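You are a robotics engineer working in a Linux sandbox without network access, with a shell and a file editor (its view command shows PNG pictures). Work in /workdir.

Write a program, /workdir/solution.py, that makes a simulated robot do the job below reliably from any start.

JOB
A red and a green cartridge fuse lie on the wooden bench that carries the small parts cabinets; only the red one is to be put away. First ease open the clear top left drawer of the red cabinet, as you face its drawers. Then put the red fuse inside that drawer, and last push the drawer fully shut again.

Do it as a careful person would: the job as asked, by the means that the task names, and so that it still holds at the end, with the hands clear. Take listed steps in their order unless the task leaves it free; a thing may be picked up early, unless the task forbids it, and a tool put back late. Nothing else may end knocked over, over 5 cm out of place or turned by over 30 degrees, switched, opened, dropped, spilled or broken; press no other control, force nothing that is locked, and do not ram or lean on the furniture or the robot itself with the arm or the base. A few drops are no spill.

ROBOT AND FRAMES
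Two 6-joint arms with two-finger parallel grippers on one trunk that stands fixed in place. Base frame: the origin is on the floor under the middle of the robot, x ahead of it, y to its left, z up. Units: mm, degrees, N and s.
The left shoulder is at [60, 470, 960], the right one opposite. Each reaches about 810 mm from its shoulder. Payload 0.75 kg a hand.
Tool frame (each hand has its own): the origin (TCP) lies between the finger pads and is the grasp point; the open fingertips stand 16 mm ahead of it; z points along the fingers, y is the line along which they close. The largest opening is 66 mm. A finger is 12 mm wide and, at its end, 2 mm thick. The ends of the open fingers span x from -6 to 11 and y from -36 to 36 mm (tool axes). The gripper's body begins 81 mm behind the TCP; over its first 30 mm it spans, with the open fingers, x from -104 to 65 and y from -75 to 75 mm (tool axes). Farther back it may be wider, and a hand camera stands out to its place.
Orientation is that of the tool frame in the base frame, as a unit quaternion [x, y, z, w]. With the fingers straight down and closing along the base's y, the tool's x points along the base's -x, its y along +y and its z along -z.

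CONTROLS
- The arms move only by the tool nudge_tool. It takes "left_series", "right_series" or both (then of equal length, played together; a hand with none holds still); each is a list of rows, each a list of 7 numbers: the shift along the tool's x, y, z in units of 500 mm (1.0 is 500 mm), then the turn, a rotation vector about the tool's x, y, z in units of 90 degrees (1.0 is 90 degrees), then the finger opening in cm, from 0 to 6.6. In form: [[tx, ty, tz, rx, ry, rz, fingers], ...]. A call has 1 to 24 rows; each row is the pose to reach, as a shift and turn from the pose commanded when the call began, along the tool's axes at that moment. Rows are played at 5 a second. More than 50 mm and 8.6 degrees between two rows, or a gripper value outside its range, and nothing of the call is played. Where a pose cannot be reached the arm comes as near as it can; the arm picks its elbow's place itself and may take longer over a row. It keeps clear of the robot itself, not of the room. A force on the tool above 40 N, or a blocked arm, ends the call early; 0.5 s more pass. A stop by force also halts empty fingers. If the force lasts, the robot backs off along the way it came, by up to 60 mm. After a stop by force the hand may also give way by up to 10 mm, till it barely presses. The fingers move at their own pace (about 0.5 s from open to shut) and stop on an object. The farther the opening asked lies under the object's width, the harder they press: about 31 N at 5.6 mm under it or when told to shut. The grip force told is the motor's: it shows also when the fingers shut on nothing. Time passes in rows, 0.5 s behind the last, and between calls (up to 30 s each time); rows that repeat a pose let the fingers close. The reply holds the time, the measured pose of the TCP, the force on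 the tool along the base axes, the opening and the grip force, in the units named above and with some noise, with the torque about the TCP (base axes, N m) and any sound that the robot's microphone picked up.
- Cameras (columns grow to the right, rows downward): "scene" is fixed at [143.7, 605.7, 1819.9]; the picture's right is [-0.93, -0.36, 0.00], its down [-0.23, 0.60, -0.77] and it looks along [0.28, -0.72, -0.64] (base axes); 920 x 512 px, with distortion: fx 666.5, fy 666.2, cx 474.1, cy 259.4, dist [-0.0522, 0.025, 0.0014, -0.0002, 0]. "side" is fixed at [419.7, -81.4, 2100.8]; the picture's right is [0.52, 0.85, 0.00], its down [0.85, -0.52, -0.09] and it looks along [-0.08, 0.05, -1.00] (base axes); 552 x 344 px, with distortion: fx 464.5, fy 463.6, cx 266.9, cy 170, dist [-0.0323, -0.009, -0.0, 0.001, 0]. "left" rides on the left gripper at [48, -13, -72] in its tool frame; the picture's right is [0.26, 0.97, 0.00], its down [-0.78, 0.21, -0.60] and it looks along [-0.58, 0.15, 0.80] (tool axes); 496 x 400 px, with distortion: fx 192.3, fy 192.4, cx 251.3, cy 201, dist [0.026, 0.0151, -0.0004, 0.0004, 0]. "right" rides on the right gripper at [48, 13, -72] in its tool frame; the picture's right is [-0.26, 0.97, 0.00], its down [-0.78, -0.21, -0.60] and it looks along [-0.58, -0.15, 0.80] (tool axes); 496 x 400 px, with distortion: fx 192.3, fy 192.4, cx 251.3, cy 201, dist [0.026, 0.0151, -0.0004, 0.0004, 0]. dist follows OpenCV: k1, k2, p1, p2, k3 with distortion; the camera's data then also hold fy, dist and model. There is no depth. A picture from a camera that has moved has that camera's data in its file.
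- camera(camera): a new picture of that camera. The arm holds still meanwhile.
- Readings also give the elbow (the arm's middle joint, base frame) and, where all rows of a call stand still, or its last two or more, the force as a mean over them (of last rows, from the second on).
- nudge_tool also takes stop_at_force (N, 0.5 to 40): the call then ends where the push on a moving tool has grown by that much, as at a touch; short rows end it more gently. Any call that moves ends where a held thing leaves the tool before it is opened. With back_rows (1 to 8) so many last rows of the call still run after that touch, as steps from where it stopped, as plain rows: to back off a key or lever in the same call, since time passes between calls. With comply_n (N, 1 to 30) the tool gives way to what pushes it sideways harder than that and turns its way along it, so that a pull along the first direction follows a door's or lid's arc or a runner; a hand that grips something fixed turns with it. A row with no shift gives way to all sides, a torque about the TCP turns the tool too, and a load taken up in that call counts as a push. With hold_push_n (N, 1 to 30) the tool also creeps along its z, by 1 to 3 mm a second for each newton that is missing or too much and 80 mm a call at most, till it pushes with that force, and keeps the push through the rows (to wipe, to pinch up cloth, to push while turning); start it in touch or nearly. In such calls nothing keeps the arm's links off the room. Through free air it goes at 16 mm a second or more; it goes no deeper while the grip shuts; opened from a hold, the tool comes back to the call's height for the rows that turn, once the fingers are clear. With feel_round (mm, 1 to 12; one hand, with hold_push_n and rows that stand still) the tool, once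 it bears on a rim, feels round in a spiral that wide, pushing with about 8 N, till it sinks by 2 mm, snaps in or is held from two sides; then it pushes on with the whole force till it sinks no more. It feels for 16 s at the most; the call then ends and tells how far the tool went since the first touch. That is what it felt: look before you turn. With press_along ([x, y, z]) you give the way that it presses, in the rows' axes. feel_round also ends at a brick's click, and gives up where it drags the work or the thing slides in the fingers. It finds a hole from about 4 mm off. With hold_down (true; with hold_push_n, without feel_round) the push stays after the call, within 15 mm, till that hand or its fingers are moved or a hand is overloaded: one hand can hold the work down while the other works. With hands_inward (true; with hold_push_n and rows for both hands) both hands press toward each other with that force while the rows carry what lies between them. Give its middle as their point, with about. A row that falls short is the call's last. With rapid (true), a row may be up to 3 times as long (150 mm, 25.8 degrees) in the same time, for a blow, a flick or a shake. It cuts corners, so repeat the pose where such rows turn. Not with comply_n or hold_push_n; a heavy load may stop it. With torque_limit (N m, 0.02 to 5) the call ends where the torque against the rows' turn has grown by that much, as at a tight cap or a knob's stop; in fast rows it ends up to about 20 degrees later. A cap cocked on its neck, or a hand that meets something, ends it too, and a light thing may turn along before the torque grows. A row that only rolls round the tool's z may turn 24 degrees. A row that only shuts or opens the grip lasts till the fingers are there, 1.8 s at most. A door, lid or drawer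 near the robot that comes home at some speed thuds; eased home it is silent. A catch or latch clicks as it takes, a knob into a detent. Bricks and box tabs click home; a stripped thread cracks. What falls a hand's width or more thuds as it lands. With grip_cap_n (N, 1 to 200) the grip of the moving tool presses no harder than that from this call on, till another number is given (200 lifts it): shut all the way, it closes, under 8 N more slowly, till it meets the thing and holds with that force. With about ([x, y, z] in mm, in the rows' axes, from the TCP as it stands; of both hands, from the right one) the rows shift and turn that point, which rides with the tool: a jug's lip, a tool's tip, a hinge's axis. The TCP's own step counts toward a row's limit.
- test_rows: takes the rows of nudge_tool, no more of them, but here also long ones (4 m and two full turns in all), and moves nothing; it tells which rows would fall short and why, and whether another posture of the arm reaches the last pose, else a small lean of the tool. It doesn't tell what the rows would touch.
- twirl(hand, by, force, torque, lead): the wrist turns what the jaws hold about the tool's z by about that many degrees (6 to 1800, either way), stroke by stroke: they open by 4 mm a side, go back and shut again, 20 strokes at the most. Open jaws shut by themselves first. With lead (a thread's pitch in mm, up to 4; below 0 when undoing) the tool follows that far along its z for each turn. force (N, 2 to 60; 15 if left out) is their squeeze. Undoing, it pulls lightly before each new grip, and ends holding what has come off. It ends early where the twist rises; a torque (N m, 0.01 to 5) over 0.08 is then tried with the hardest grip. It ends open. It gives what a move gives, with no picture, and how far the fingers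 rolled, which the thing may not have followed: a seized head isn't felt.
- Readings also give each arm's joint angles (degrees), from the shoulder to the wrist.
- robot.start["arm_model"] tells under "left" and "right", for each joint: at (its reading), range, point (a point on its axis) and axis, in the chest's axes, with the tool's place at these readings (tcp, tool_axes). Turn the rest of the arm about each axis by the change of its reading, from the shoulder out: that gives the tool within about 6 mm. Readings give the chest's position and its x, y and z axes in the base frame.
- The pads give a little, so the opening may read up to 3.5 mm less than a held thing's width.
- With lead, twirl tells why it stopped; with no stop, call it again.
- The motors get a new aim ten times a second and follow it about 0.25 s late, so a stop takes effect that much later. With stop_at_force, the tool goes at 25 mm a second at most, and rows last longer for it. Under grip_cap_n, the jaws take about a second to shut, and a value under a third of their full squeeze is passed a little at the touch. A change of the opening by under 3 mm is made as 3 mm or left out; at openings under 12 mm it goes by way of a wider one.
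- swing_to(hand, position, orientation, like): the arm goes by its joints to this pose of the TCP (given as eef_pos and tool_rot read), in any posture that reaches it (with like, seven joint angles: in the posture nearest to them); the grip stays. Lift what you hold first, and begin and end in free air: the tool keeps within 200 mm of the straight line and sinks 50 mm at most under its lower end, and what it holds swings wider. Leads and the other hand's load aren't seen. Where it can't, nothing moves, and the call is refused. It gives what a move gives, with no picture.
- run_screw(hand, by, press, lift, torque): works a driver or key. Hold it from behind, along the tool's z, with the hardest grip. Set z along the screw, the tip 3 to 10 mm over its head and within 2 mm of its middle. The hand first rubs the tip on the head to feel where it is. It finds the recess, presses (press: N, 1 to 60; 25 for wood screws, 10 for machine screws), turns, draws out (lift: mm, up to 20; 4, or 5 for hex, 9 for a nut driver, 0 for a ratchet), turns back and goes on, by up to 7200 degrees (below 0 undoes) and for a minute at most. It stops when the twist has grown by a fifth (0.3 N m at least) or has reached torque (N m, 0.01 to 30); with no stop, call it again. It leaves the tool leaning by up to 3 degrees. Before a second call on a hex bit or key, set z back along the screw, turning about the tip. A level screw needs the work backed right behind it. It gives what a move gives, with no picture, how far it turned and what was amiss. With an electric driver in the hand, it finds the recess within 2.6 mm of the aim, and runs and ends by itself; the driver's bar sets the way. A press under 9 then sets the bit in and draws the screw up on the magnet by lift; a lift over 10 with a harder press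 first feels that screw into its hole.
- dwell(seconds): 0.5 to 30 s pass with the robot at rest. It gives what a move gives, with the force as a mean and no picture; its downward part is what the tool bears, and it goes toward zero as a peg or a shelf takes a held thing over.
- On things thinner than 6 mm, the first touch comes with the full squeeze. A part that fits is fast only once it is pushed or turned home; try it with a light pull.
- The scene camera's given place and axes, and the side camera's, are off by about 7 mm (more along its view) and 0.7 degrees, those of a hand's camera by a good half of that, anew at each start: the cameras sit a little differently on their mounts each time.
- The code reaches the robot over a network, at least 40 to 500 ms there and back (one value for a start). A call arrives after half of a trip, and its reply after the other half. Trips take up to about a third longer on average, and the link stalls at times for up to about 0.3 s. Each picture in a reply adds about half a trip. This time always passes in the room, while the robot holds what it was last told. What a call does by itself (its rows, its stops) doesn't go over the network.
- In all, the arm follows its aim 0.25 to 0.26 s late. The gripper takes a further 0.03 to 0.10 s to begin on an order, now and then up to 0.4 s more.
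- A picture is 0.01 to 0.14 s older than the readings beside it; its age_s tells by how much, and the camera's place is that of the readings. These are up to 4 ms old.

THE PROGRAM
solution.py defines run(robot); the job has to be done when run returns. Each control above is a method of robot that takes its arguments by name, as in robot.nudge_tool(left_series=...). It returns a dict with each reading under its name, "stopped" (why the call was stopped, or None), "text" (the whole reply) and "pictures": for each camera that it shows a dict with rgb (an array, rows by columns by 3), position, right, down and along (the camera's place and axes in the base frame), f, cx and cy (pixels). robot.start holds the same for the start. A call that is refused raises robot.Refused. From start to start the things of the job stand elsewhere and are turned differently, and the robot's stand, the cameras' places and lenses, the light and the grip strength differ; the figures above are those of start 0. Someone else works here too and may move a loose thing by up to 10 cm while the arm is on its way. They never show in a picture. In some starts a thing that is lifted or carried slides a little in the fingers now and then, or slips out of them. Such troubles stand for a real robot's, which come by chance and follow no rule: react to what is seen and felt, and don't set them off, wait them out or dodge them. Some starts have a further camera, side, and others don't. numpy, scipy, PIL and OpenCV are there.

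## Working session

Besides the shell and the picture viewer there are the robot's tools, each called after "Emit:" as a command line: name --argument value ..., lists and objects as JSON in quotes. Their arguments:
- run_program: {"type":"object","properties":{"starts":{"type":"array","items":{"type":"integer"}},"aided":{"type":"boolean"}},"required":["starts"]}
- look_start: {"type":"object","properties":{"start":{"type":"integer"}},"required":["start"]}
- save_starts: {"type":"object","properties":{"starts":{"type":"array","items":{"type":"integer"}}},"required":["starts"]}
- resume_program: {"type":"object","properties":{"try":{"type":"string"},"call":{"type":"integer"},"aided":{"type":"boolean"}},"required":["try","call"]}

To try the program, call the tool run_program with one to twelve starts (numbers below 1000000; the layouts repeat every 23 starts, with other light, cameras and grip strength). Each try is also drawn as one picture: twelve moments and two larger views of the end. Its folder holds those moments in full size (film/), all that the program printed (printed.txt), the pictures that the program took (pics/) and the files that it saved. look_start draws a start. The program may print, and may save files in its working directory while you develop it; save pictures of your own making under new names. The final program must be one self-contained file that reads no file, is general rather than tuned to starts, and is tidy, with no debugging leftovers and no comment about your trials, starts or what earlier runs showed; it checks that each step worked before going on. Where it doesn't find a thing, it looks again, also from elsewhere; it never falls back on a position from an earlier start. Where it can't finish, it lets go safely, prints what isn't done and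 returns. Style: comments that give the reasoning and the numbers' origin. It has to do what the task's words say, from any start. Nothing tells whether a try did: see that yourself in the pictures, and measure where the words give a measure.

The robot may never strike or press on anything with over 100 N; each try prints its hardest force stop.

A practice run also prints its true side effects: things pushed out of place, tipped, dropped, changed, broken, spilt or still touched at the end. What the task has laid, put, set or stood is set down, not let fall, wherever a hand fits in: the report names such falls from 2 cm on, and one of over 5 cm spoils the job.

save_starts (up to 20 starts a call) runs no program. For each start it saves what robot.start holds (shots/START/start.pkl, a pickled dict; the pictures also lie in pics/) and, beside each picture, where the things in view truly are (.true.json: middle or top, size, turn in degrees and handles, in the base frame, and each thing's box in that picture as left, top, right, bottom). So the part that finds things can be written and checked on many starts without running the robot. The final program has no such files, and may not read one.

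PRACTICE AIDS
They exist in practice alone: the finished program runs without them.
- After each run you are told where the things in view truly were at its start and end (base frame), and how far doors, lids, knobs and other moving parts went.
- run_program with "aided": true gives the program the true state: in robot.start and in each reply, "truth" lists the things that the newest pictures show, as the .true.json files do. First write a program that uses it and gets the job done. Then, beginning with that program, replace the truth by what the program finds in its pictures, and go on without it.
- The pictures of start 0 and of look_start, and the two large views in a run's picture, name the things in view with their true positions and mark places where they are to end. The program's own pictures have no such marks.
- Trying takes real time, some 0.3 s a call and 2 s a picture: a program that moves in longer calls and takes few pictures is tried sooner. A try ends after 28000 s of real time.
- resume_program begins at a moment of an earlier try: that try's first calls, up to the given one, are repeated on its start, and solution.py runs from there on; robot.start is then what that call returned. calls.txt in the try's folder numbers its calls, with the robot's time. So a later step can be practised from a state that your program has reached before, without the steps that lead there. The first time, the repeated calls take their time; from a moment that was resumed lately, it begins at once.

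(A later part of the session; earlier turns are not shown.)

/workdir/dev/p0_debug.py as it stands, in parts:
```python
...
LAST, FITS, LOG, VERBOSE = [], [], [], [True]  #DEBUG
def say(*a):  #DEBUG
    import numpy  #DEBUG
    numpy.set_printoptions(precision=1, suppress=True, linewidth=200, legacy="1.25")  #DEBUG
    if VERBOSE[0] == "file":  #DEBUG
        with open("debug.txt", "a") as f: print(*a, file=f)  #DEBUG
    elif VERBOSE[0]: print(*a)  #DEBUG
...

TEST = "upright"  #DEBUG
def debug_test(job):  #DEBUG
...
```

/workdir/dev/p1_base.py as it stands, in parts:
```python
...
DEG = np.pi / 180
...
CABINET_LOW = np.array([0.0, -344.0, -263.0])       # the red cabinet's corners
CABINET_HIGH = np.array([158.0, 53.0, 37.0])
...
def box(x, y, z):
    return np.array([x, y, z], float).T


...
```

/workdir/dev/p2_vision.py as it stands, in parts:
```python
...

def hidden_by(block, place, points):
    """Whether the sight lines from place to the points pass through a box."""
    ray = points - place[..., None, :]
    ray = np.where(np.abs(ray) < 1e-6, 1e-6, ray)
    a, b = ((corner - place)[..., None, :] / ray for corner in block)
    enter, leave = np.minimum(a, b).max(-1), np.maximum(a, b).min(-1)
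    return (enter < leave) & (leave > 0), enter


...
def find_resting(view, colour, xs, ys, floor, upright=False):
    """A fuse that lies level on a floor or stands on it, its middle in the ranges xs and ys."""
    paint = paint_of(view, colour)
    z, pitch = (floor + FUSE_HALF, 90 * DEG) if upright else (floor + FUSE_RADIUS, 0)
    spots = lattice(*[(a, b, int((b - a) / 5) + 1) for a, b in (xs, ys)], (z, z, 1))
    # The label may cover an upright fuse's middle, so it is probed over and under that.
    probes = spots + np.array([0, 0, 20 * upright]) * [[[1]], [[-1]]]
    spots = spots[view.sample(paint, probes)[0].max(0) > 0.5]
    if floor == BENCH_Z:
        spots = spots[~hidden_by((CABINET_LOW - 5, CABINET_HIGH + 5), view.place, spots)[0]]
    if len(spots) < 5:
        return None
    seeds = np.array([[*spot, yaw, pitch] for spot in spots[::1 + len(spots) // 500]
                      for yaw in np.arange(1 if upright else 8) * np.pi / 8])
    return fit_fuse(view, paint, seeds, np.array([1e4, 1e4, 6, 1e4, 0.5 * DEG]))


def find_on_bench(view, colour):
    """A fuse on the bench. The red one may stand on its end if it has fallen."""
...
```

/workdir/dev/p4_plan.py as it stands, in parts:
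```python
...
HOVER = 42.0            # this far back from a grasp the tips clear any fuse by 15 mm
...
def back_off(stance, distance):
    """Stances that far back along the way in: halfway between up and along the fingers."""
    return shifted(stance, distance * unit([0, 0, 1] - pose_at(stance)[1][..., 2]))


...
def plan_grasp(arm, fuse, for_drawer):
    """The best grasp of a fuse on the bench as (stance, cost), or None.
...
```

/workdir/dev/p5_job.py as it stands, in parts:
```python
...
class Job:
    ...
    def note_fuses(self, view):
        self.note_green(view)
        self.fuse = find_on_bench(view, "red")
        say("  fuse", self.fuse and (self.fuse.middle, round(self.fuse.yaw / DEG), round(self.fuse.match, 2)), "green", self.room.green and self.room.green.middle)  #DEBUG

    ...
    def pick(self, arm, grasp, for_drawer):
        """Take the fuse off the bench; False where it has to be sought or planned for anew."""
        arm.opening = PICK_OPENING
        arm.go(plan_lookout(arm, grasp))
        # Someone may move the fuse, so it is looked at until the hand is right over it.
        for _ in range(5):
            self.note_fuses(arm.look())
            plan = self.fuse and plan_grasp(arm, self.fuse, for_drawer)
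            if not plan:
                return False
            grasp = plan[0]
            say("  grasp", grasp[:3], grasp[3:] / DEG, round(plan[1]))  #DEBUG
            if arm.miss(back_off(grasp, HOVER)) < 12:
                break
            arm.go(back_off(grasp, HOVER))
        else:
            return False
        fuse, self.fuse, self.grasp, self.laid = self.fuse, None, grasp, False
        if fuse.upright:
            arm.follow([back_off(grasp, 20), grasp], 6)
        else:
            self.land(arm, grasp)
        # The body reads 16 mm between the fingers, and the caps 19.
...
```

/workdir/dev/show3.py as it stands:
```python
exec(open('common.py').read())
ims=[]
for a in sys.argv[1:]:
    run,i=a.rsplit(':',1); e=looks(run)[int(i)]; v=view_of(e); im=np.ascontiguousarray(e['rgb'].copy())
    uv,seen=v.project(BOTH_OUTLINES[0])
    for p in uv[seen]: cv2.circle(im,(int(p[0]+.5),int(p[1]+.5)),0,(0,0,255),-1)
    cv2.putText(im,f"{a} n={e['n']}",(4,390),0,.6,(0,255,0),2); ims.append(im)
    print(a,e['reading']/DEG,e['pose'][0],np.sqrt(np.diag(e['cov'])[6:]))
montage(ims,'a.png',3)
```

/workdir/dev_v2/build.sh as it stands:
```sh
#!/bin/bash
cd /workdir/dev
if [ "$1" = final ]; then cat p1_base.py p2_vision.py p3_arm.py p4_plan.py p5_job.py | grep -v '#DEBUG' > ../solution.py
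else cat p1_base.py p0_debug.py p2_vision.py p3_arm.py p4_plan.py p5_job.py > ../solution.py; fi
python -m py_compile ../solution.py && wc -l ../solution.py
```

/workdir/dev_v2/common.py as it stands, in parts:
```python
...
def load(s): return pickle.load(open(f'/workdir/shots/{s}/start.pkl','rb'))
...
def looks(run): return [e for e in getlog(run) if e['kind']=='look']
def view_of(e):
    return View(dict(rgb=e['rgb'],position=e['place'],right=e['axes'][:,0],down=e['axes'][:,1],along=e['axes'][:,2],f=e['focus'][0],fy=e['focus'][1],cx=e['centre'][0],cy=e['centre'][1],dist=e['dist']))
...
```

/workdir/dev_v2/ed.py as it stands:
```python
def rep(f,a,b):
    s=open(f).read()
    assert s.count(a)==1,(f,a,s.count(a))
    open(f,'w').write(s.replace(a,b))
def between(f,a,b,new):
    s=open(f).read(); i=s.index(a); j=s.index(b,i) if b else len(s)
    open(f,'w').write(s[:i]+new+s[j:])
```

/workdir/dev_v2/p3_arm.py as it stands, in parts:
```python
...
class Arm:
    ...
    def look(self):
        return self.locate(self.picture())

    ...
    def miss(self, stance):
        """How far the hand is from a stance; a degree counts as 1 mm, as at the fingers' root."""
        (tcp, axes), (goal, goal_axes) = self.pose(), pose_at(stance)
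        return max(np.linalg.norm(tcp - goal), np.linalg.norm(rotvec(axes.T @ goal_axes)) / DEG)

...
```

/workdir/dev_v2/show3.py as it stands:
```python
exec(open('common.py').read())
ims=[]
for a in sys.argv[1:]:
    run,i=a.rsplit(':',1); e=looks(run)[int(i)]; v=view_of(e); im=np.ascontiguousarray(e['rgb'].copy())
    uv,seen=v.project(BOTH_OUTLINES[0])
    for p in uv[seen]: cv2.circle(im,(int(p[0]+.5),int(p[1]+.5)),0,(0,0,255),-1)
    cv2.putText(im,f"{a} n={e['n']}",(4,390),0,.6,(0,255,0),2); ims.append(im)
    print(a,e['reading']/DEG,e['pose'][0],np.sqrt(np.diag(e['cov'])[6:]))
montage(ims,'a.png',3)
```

```bash
cd /workdir/runs; for s in 9 0 4; do echo "#### $s"; grep -v -E "^\s+move T|route 0|^origin" 016_start$s/debug.txt | sed 's/array//g; s/ off .*//; s/ green .*//; s/  */ /g' | cut -c1-130 | sed -n '/== stow/,$p' | head -48; done
```

```text
#### 9
== stow_fuse
 fuse None
 fuse (([-106.9, -19.9, -254.6]), 159, 0.84)
 route 1 gaps 35 32 59 bend 5 dq [ 8.7 -7.2 6.3 -54.7 -21. 133.3] minx -203
 look 4 left 42 at [-202.7 15. -117.2] jump [-1.7 -0.7 4.4] [-0.4 -0.1 -0.3]
 fuse (([-127.8, -2. , -253.1]), 158, 1.06)
 grasp [-124.9 -3.2 -249.3] [337.7 38. 0. ] 18
 look 5 left None at [-138.4 1. -210.4] jump [0. 0. 0.] [0. 0. 0.]
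 fuse (([-128.3, -3. , -253.6]), -21, 1.08)
 grasp [-125.4 -4.1 -249.8] [-21.3 38. 0. ] 5
 gripped 16.5 [2.5 0.9 3.5]
 look 6 left None at [-144.6 2.8 -196.3] jump [0. 0. 0.] [0. 0. 0.]
 hold 16.5 (([-7. , 0.5, 2.6]), ([46.8, -0.3, 32.5])) [(0.96, 0.97, True)]
TEST stand at -60 38.58508463781146 [145. -55.2 0. ]
 route 1 gaps 48 25 25 bend 10 dq [ 10.5 -14.3 22.7 29.3 -28.9 -192. ] minx -145
 look 7 left 153 at [-101.1 66.9 -153.5] jump [-2.8 0.5 -3.7] [0.1 0.4 0.2]
 route 1 gaps 27 12 12 bend 22 dq [ 1.1 7.5 -3.3 15.7 -2.4 -15. ] minx -105
 look 8 left 126 at [ -87.2 55.5 -179.2] jump [ 0.6 -0.1 -0.8] [ 0. 0.1 -0.1]
 fuse (([ -66.8, 41.6, -218.6]), 25, 0.61)
 fuse None
 fuse None
 route 1 gaps 12 12 126 bend 14 dq [-26.3 -0.7 -33.7 -39.9 70.3 6.9] minx -260
 look 9 left 278 at [-259.9 26. -47.2] jump [ 0.1 -0.4 0.2] [-0.2 0.4 -0.6]
 fuse (([ -50.4, 39.3, -231.2]), -171, 0.79)
= pick left True [ -53.1 41.2 -234.9] [145. -58. 0.]
 look 10 left 244 at [-186.4 110. -142.2] jump [-1.8 -1. -0.3] [0.2 0.2 0.1]
 fuse None
 fuse None
 fuse (([ -43.2, 19.6, -225.9]), 174, 0.72)
 look 11 left 283 at [-255. 28.1 -48.9] jump [4.6 1.8 1.6] [-0.2 -0.7 0.7]
 fuse (([ -52.1, 39.3, -229.9]), -167, 0.84)
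= pick left True [ -54.8 41.2 -233.6] [145. -58. 0.]
 look 12 left 241 at [-178. 106.6 -144.4] jump [-1.6 -1.3 -0.6] [ 0.2 0.3 -0. ]
 fuse None
 fuse None
 fuse (([ -42.5, 21.1, -226.2]), -9, 0.72)
 look 13 left 289 at [-256.5 27.8 -48.7] jump [4.2 2.6 1.4] [-0.1 -0.8 0.8]
 fuse (([ -55.2, 39.1, -227.6]), -180, 0.83)
= pick left True [ -57.9 41. -231.3] [145. -58. 0.]
 look 14 left 252 at [-189.7 97.8 -134.3] jump [-1.8 -1.3 -1.1] [ 0.1 0.3 -0.1]
 fuse None
 fuse None
 fuse (([ -41.4, 20.9, -227.3]), 155, 0.71)
 look 15 left 290 at [-257. 26.8 -48.4] jump [3.4 1.8 1.6] [-0.1 -0.5 0.6]
 fuse (([ -53.2, 39.5, -228.7]), -163, 0.87)
= pick left True [ -55.9 41.4 -232.4] [145. -58. 0.]
 look 16 left 252 at [-181.8 111.7 -140.6] jump [-1.5 -1.2 -1.2] [ 0.1 0.4 -0.2]
 fuse None
#### 0
== stow_fuse
 fuse None
 fuse (([-134.7, 48.9, -251.2]), 23, 0.99)
 route 1 gaps 33 33 74 bend 4 dq [-15.2 -17.5 15.7 71.1 -43.9 40. ] minx -220
 move [-219.5 -28.9 -116.6] err [ 1. -0.3 -4.2] trim [ 0.8 0.5 -4.4] [-1. -1. 1.] F [2.4 4.2 0.6] bend 98
 look 3 right None at [-218.2 -28.8 -116.2] jump [0. 0. 0.] [0. 0. 0.]
 fuse (([-120. , 26.2, -256.3]), 23, 0.92)
 grasp [-117.1 27.5 -252.5] [23.2 38. 0. ] 27
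 look 4 right None at [-128.8 23.4 -214.4] jump [0. 0. 0.] [0. 0. 0.]
 fuse (([-120.6, 28.7, -254.7]), 22, 0.81)
 grasp [-117.6 29.8 -250.8] [21.5 36.9 -0.1] 8
 gripped 16.6 [2.5 0.4 2. ]
 look 5 right None at [-132.6 23.1 -197.8] jump [0. 0. 0.] [0. 0. 0.]
 hold 16.6 (([-8.6, -0.4, -0.8]), ([51.6, 1.1, 24.1])) [(0.8, 0.96, True)]
TEST stand at -260 -69.66652102696024 [ 0. -65. 0.]
= relay to [-102. 25.1 -247.6] [ 7.4 25. -0.1]
 route 1 gaps 44 34 47 bend 14 dq [ 0.4 -25.3 8.9 17.4 7.3 2.7] minx -204
 move [-202.9 -26.1 -58.1] err [ 1.4 -0.6 -2.8] trim [ 0.8 0.3 -1.1] [ 1. -1. 1.] F [ 0.8 0.8 -1.9] bend 84
 look 6 right 55 at [-202.4 -23.4 -56.2] jump [-0.9 2.5 1.5] [ 0.4 -0.1 0.9]
 hold 16.6 (([-7.7, 0.2, -2.1]), ([53.1, 0.3, 20.8])) [(0.73, 0.87, True)]
 route 1 gaps 44 24 24 bend 9 dq [-10.1 23.1 -9.4 -4.4 9.6 0. ] minx -202
 look 7 right None at [-109.2 -73.3 -189.4] jump [0. 0. 0.] [0. 0. 0.]
 fuse (([-105.2, -71.7, -253.7]), -2, 0.88)
 route 1 gaps 18 18 187 bend 16 dq [-47.8 -43.1 6.9 18. 47.1 121.4] minx -242
#### 4
== stow_fuse
 fuse None
 fuse (([-144.6, -28.9, -255. ]), 26, 0.92)
 route 1 gaps 34 34 122 bend 3 dq [ -1.5 -31.3 40.6 34.8 -35.9 57. ] minx -261
 move [-259.5 -107.9 -127.7] err [ 1.3 0.6 -3.4] trim [ 1.3 0.5 -3.7] [-1. -1. 1.] F [ 1.4 -1.6 -2.1] bend 113
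 look 3 right 36 at [-260.6 -111.8 -128.1] jump [-0.7 -0.8 0.1] [-0.4 -0.2 0.2]
 fuse (([-151.2, -54.8, -256.4]), 26, 0.9)
 grasp [-148.3 -53.4 -252.5] [26.4 38.2 -0.2] 32
 look 4 right None at [-161.1 -62.1 -216.1] jump [0. 0. 0.] [0. 0. 0.]
 fuse (([-153. , -55.5, -255.5]), 25, 0.88)
 grasp [-150.2 -54.2 -251.6] [25.3 37. -0. ] 7
 gripped 16.8 [1.9 1.7 2.2]
 look 5 right None at [-165.3 -64.7 -200. ] jump [0. 0. 0.] [0. 0. 0.]
 hold 16.8 (([-6.7, -0.4, 2.7]), ([45.4, 1.5, 34.5])) [(0.82, 0.98, True)]
TEST stand at -110 -118.52691067270638 [145. -52.8 0. ]
 route 1 gaps 47 22 28 bend 5 dq [ 6.2 17.2 -30.4 -8.3 55.6 224.9] minx -165
 look 6 right 77 at [-146.4 -94.4 -148.4] jump [ 0.3 -3.1 0.1] [-0.7 -0.7 -0.5]
 route 1 gaps 29 25 25 bend 10 dq [-2.4 2. 4.7 -0.3 -6.8 3.7] minx -146
 look 7 right 144 at [-134. -100.6 -176.7] jump [-0.5 -0. 0.2] [0.1 0. 0.2]
 fuse (([-107.6, -118.1, -225.9]), 0, 0.95)
 fuse None
 fuse None
 route 1 gaps 26 26 123 bend 3 dq [ 14.2 -11.8 -12.8 12.9 1. -33.3] minx -260
 look 8 right 232 at [-263.5 -12.2 -46.5] jump [-2.9 -1.1 1.2] [-0. 0.1 0.2]
 fuse (([-105.1, -118.2, -227.6]), 167, 1.08)
= pick right True [-108.4 -115.9 -230.6] [145. -46. 0.]
 look 9 right 184 at [-231.8 -38.6 -79.8] jump [-0.4 0.2 -1.9] [-0.1 -0. 0.1]
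 fuse (([-104.9, -120. , -229.3]), 166, 1.13)
 grasp [-108.2 -117.7 -232.2] [145. -46. 0.] 27
 route 1 gaps 89 26 26 bend 6 dq [-15.8 0.1 21.1 0.1 -22.7 -3.7] minx -232
 look 10 right 123 at [-119.2 -107.6 -192.5] jump [ 1.4 -0.3 1.9] [0.2 0.2 0. ]
 fuse (([-109.1, -117.5, -224.6]), 28, 1.04)
 grasp [-112.3 -115.2 -227.5] [145. -46. 0.] 5
 gripped 16.8 [ 0. -0.1 -0.1]
 look 11 right 77 at [-128.9 -103.8 -174.2] jump [ 0.2 -0.2 -0. ] [-0.1 -0. -0. ]
 hold 16.8 (([-4.4, -0.1, 0.1]), ([42.4, 0.1, 38.1])) [(0.94, 0.84, True)]
 drawer plan right [-50.1 6.2 -11.4] [ 6. 42.6 1.1] cost 56 gap 3.4 strain 0.0 fall 7.5
 route 1 gaps 23 20 20 bend 17 dq [ -4.3 0.9 -45.3 9. -8.9 -246.3] minx -158
 look 12 right 50 at [-65.4 7. 67.7] jump [0.9 2.8 3.5] [1. 0. 1.]
 hold 16.8 (([-4. , 0.2, -0.2]), ([37.8, -0.2, 42.6])) [(0.81, 0.99, True)]
 drawer plan right [-49.3 7.5 -10.5] [ 7.4 42.9 0.8] cost 55 gap 3.6 strain 0.0 fall 8.9
 move [-61.2 5.7 62.6] err [ 0.7 0.3 -4.9] trim [-0.2 -0.3 -1.3] [1. 1. 1.] F [ 8.1 17.2 9.5] bend 26
 look 13 right 39 at [-58. 3. 10.3] jump [ 1.2 -1.4 -0.8] [ 0. 0.2 -0. ]
 hold 16.8 (([-4.2, 0. , 0.1]), ([38.4, -0.1, 42.1])) [(0.81, 0.97, True)]
 down [-1.3 -0.4 1.5]
 look 14 right 42 at [-63.2 3. 63.9] jump [-0.5 0.9 0.8] [0.4 0. 0.2]
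 in drawer (([-55.9, 1.5, -22.6]), 24) [(0.67, 0.7, True)]
== shut_drawer
```

```bash
cd /workdir/dev; python3 show3.py 16:9:8 16:9:9 16:9:10 16:4:9 16:4:10 16:0:7; tail -5 ../runs/016_start0/debug.txt
```

```text
16:9:8 [-52.2 -57.5  89.8  79.7  13.8 -86. ] [ -87.2   55.5 -179.2] [3.9 2.7 2.4]
16:9:9 [-78.5 -58.4  56.   40.   84.  -79.2] [-259.9   26.   -47.2] [3.1 2.3 2. ]
16:9:10 [ -66.2  -73.9  111.3   97.9   36.2 -124. ] [-186.4  110.  -142.2] [2.9 2.2 1.9]
16:4:9 [ 82.1 -48.8  50.5 -45.4 103.  119.5] [-231.8  -38.6  -79.8] [3.6 2.7 2.6]
16:4:10 [ 66.3 -48.5  71.5 -45.4  80.1 115.8] [-119.2 -107.6 -192.5] [3.4 2.6 2.5]
16:0:7 [  47.7  -55.    72.7  -17.9   61.8 -121.2] [-109.2  -73.3 -189.4] [4.3 3.3 2.8]
    move T [-100.5  -73.5 -240.9] err [1.4 1.3 6.4] trim [1.1 0.1 0.1] [-1.  1.  1.] F [-7.4 -6.6 -0.8] bend 76
    move T [ -99.5  -72.5 -241. ] err [2.2 2.4 8.2] trim [1.1 0.1 0.1] [0. 1. 1.] F [-2.3 -1.9  2.1] bend 76
  look 7 right None at [-109.2  -73.3 -189.4] jump [0. 0. 0.] [0. 0. 0.] off [ 0.3  0.2 -0.  -1.2 -2.6 -0.9]
  fuse (array([-105.2,  -71.7, -253.7]), -2, 0.88) green [ -99.2  237.1 -261.3]
    route 1 gaps 18 18 187 bend 16 dq [-47.8 -43.1   6.9  18.   47.1 121.4] minx -242
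```

View /workdir/v/a.png

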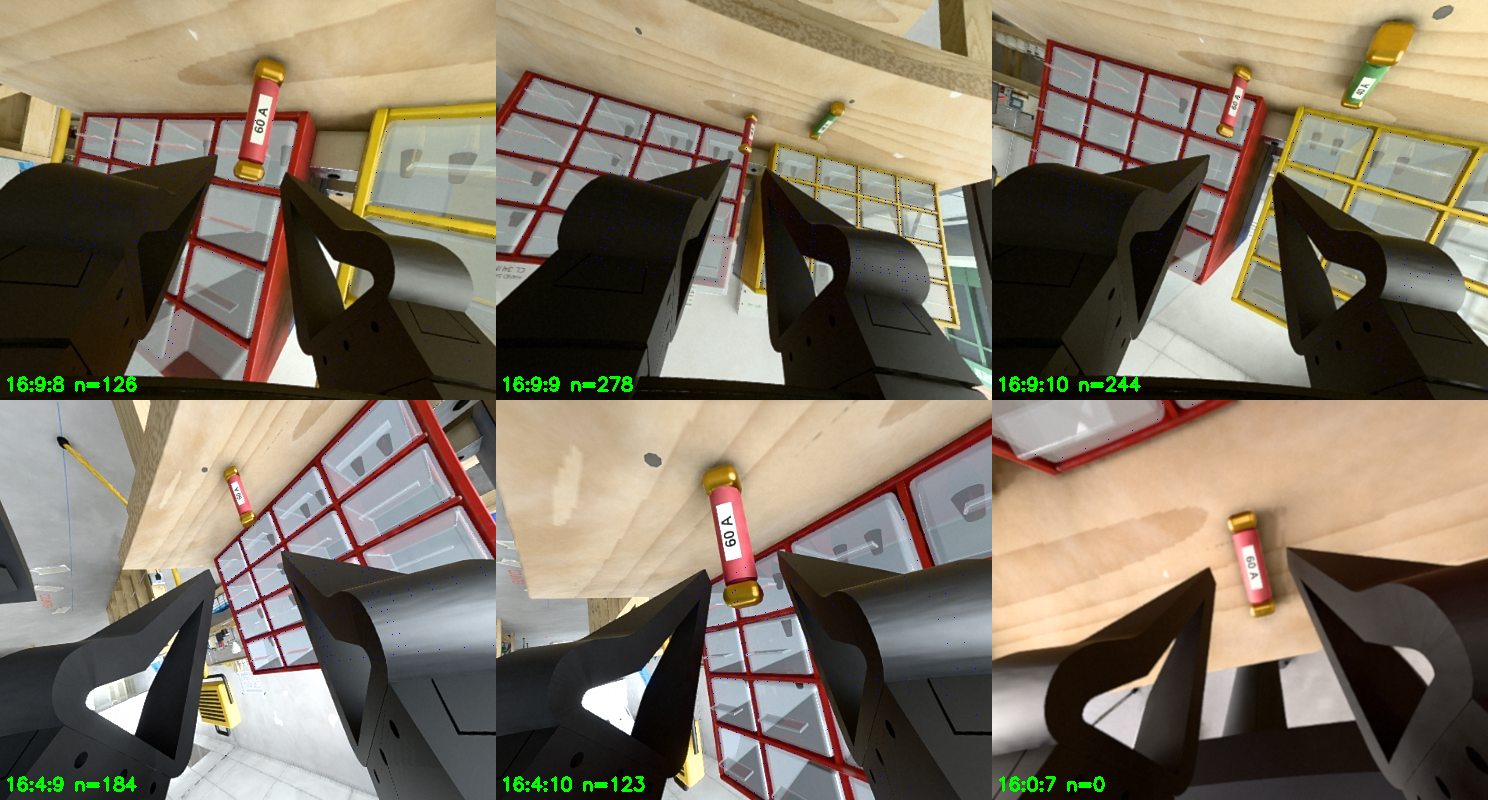

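```bash
cd /workdir/dev; cat > t13.py <<'EOF'
exec(open('common.py').read())
VERBOSE[0]=0
out={}
for run in sys.argv[2:]:
    for i,e in enumerate(looks(run)):
        v=view_of(e)
        for c in ('red','green'):
            a=find_on_bench(v,c); out[run,i,c]=a and (a.middle,a.upright,a.match)
pickle.dump(out,open(sys.argv[1],'wb'))
EOF
A="15:239 12:2 12:9 13:132 13:133 13:134 13:137 16:4"; B="15:237 15:242 15:246 15:251 14:119 14:122 14:125 14:127 14:130 14:135 13:121 13:123 13:126 13:128 16:9"
python3 t13.py /tmp/a0.pkl $A & python3 t13.py /tmp/b0.pkl $B; wait
cat > e16.py <<'EOF'
from ed import *
rep('p2_vision.py','''        spots = spots[~hidden_by((CABINET_LOW - 5, CABINET_HIGH + 5), view.place, spots)[0]]
''','''        in_line, at = hidden_by((CABINET_LOW - 5, CABINET_HIGH + 5), view.place, spots)
        spots = spots[~in_line | (at > 1)]
''')
rep('p2_vision.py','''def hidden_by(block, place, points):
    """Whether the sight lines from place to the points pass through a box."""
''','''def hidden_by(block, place, points):
    """Whether the sight lines from place through the points meet a box, and where:
    0 is at the place and 1 at the point."""
''')
rep('p5_job.py','''        for _ in range(5):
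            self.note_fuses(arm.look())
            plan = self.fuse and plan_grasp(arm, self.fuse, for_drawer)
            if not plan:
                return False
            grasp = plan[0]
            say("  grasp", grasp[:3], grasp[3:] / DEG, round(plan[1]))  #DEBUG
            if arm.miss(back_off(grasp, HOVER)) < 12:
                break
''','''        for look in range(5):
            self.note_fuses(arm.look())
            if self.fuse or look > 0:       # the first look may miss what a nearer one sees
                plan = self.fuse and plan_grasp(arm, self.fuse, for_drawer)
                if not plan:
                    return False
                grasp = plan[0]
                say("  grasp", grasp[:3], grasp[3:] / DEG, round(plan[1]))  #DEBUG
                if arm.miss(back_off(grasp, HOVER)) < 12:
                    break
''')
EOF
python3 e16.py; sed -i 's/hidden_by/sight_lines/g' p2_vision.py; ./build.sh
python3 t13.py /tmp/a1.pkl $A & python3 t13.py /tmp/b1.pkl $B; wait
cat > t14.py <<'EOF'
import pickle,numpy as np,sys
np.set_printoptions(precision=0,suppress=True,legacy='1.25')
L=lambda k:{**pickle.load(open(f'/tmp/a{k}.pkl','rb')),**pickle.load(open(f'/tmp/b{k}.pkl','rb'))}
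a,b=L(sys.argv[1]),L(sys.argv[2]); print(len(a),sum(v is not None for v in a.values()),sum(v is not None for v in b.values()))
f=lambda v:v and '%s %s %.2f'%v
for k in a:
    if (a[k] is None)!=(b[k] is None) or (a[k] and np.linalg.norm(a[k][0]-b[k][0])>8): print(k,f(a[k]),'->',f(b[k]))
EOF
python3 t14.py 0 1
```

```text
1595 ../solution.py
894 285 299
('15:239', 19, 'red') None -> [ -75.   91. -250.] False 0.56
('15:239', 28, 'red') None -> [ -19.   43. -232.] True 0.77
('15:239', 30, 'red') [ -44.   56. -211.] True 0.70 -> [ -25.   39. -226.] True 0.91
('15:239', 38, 'red') None -> [ -26.   37. -227.] True 0.96
('15:239', 42, 'red') [ -35.   42. -221.] True 0.70 -> [ -23.   42. -231.] True 0.85
('15:239', 44, 'red') None -> [ -22.   39. -231.] True 0.62
('15:239', 47, 'red') [ -32.   39. -224.] True 0.58 -> [ -22.   38. -231.] True 0.66
('15:239', 50, 'red') [ -40.   40. -218.] True 0.51 -> [ -21.   39. -232.] True 0.66
('15:239', 53, 'red') None -> [ -22.   38. -230.] True 0.62
('12:2', 10, 'red') [-134.  -87. -251.] False 0.51 -> None
('13:132', 5, 'green') None -> [-101.  205. -266.] False 0.64
('13:132', 11, 'red') None -> [  15.   57. -259.] False 0.62
('15:242', 6, 'red') [ -75.   32. -254.] False 0.42 -> None
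('15:251', 8, 'red') [ -47.   22. -253.] False 0.57 -> None
('14:119', 3, 'red') [-152.  -55. -255.] False 0.86 -> None
('14:119', 9, 'red') [-116.   11. -252.] False 0.59 -> None
('14:119', 10, 'green') None -> [-101.  164. -258.] False 0.51
('14:135', 6, 'green') [-101.  125. -261.] False 0.88 -> None
('13:128', 9, 'red') None -> [-141.  214. -253.] False 0.50
('13:128', 10, 'red') None -> [-137.   60. -255.] False 0.52
('13:128', 20, 'red') [ -12.   51. -254.] False 0.58 -> None
('16:9', 8, 'red') [ -66.   41. -224.] True 0.80 -> [ -57.   36. -226.] True 1.13
('16:9', 10, 'red') None -> [ -55.   36. -226.] True 1.04
('16:9', 12, 'red') None -> [ -52.   35. -227.] True 1.05
('16:9', 14, 'red') None -> [ -52.   35. -228.] True 1.07
('16:9', 16, 'red') None -> [ -55.   36. -226.] True 1.09
('16:9', 18, 'red') None -> [ -50.   34. -228.] True 1.11
('16:9', 20, 'red') None -> [ -52.   35. -228.] True 1.08
('16:9', 22, 'red') None -> [ -53.   35. -227.] True 1.11
('16:9', 24, 'red') None -> [ -52.   35. -228.] True 1.04
('16:9', 26, 'red') None -> [ -53.   34. -227.] True 1.13
('16:9', 28, 'red') [ -53.   23. -252.] False 0.60 -> [ -52.   35. -227.] True 1.04
('16:9', 30, 'red') None -> [ -54.   35. -227.] True 1.03
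('16:9', 32, 'red') None -> [ -53.   35. -227.] True 1.06
```

```bash
cd /workdir/dev; cat > t15.py <<'EOF'
exec(open('common.py').read())
VERBOSE[0]=0
for run,i,c in (('14:119',3,'red'),('14:135',6,'green')):
    v=view_of(looks(run)[i]); r=[]
    for k in range(12):
        LAST.clear(); a=find_on_bench(v,c); r.append(round(a.match,2) if a else LAST[0])
    print(run,r)
EOF
python3 t15.py; python3 show3.py 14:119:3 14:135:6 13:132:11
```

```text
14:119 [(0.66, 0.0, True), (0.66, 0.0, True), (0.65, 0.0, True), (0.66, 0.0, True), (0.66, 0.0, True), (0.65, 0.0, True), (0.66, 0.0, True), (0.66, 0.0, True), (0.65, 0.0, True), (0.66, 0.0, True), (0.65, 0.0, True), (0.66, 0.0, True)]
14:135 [0.89, 0.87, 0.89, (0.78, 0.81, False), 0.88, 0.9, 0.88, 0.88, 0.88, (0.78, 0.81, False), 0.88, 0.88]
14:119:3 [  77.7  -84.2   98.2  -41.    53.5 -101.9] [-239.8  -93.4  -78.7] [4.8 2.9 2.8]
14:135:6 [-68.9 -39.9  53.5  35.6  65.3  96.3] [-124.4  -23.8 -199.6] [4.2 2.9 2.8]
13:132:11 [  54.2  -55.9   35.3  -45.1   59.5 -131.9] [-79.1 -22.6 104.5] [3.8 2.9 2.6]
```

View /workdir/v/a.png

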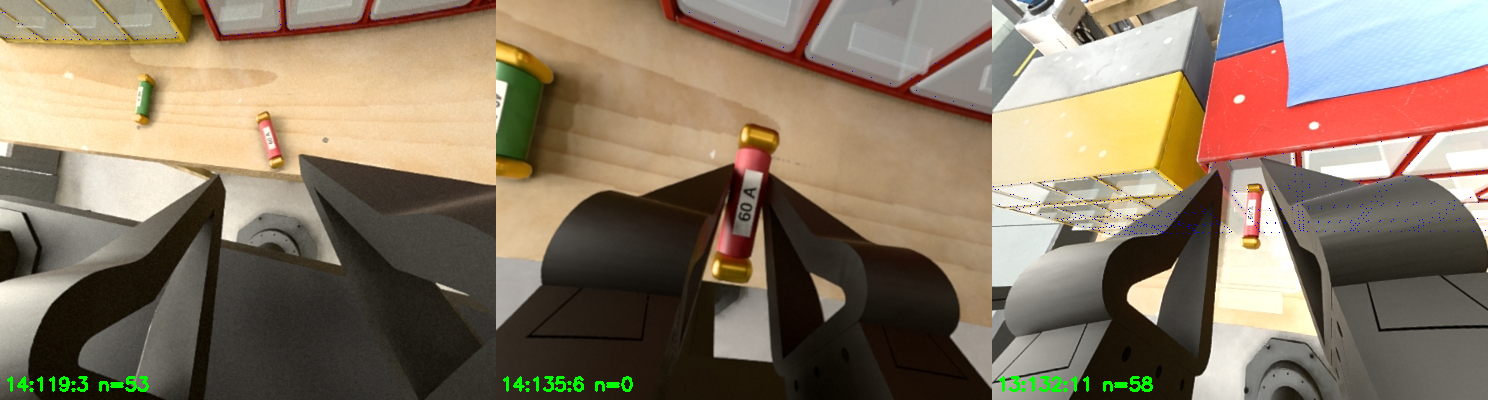

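```bash
cd /workdir/dev; cat > e17.py <<'EOF'
from ed import *
rep('p2_vision.py','''        in_line, at = sight_lines((CABINET_LOW - 5, CABINET_HIGH + 5), view.place, spots)
        spots = spots[~in_line | (at > 1)]
''','''        # Red in line with the cabinet is its paint, unless a fuse stands in front of it.
        in_line, at = sight_lines((CABINET_LOW - 5, CABINET_HIGH + 5), view.place, spots)
        spots = spots[~in_line | (upright & (at > 1))]
''')
rep('p0_debug.py','TEST = "upright"','TEST = "drop"')
EOF
python3 e17.py; ./build.sh; python3 t15.py
```

```text
1596 ../solution.py
14:119 [0.86, 0.86, 0.86, 0.86, 0.85, 0.86, 0.86, 0.86, 0.86, 0.85, 0.85, 0.85]
14:135 [0.89, 0.87, 0.89, (0.78, 0.81, False), 0.88, 0.9, 0.88, 0.88, 0.88, (0.78, 0.81, False), 0.88, 0.88]
```

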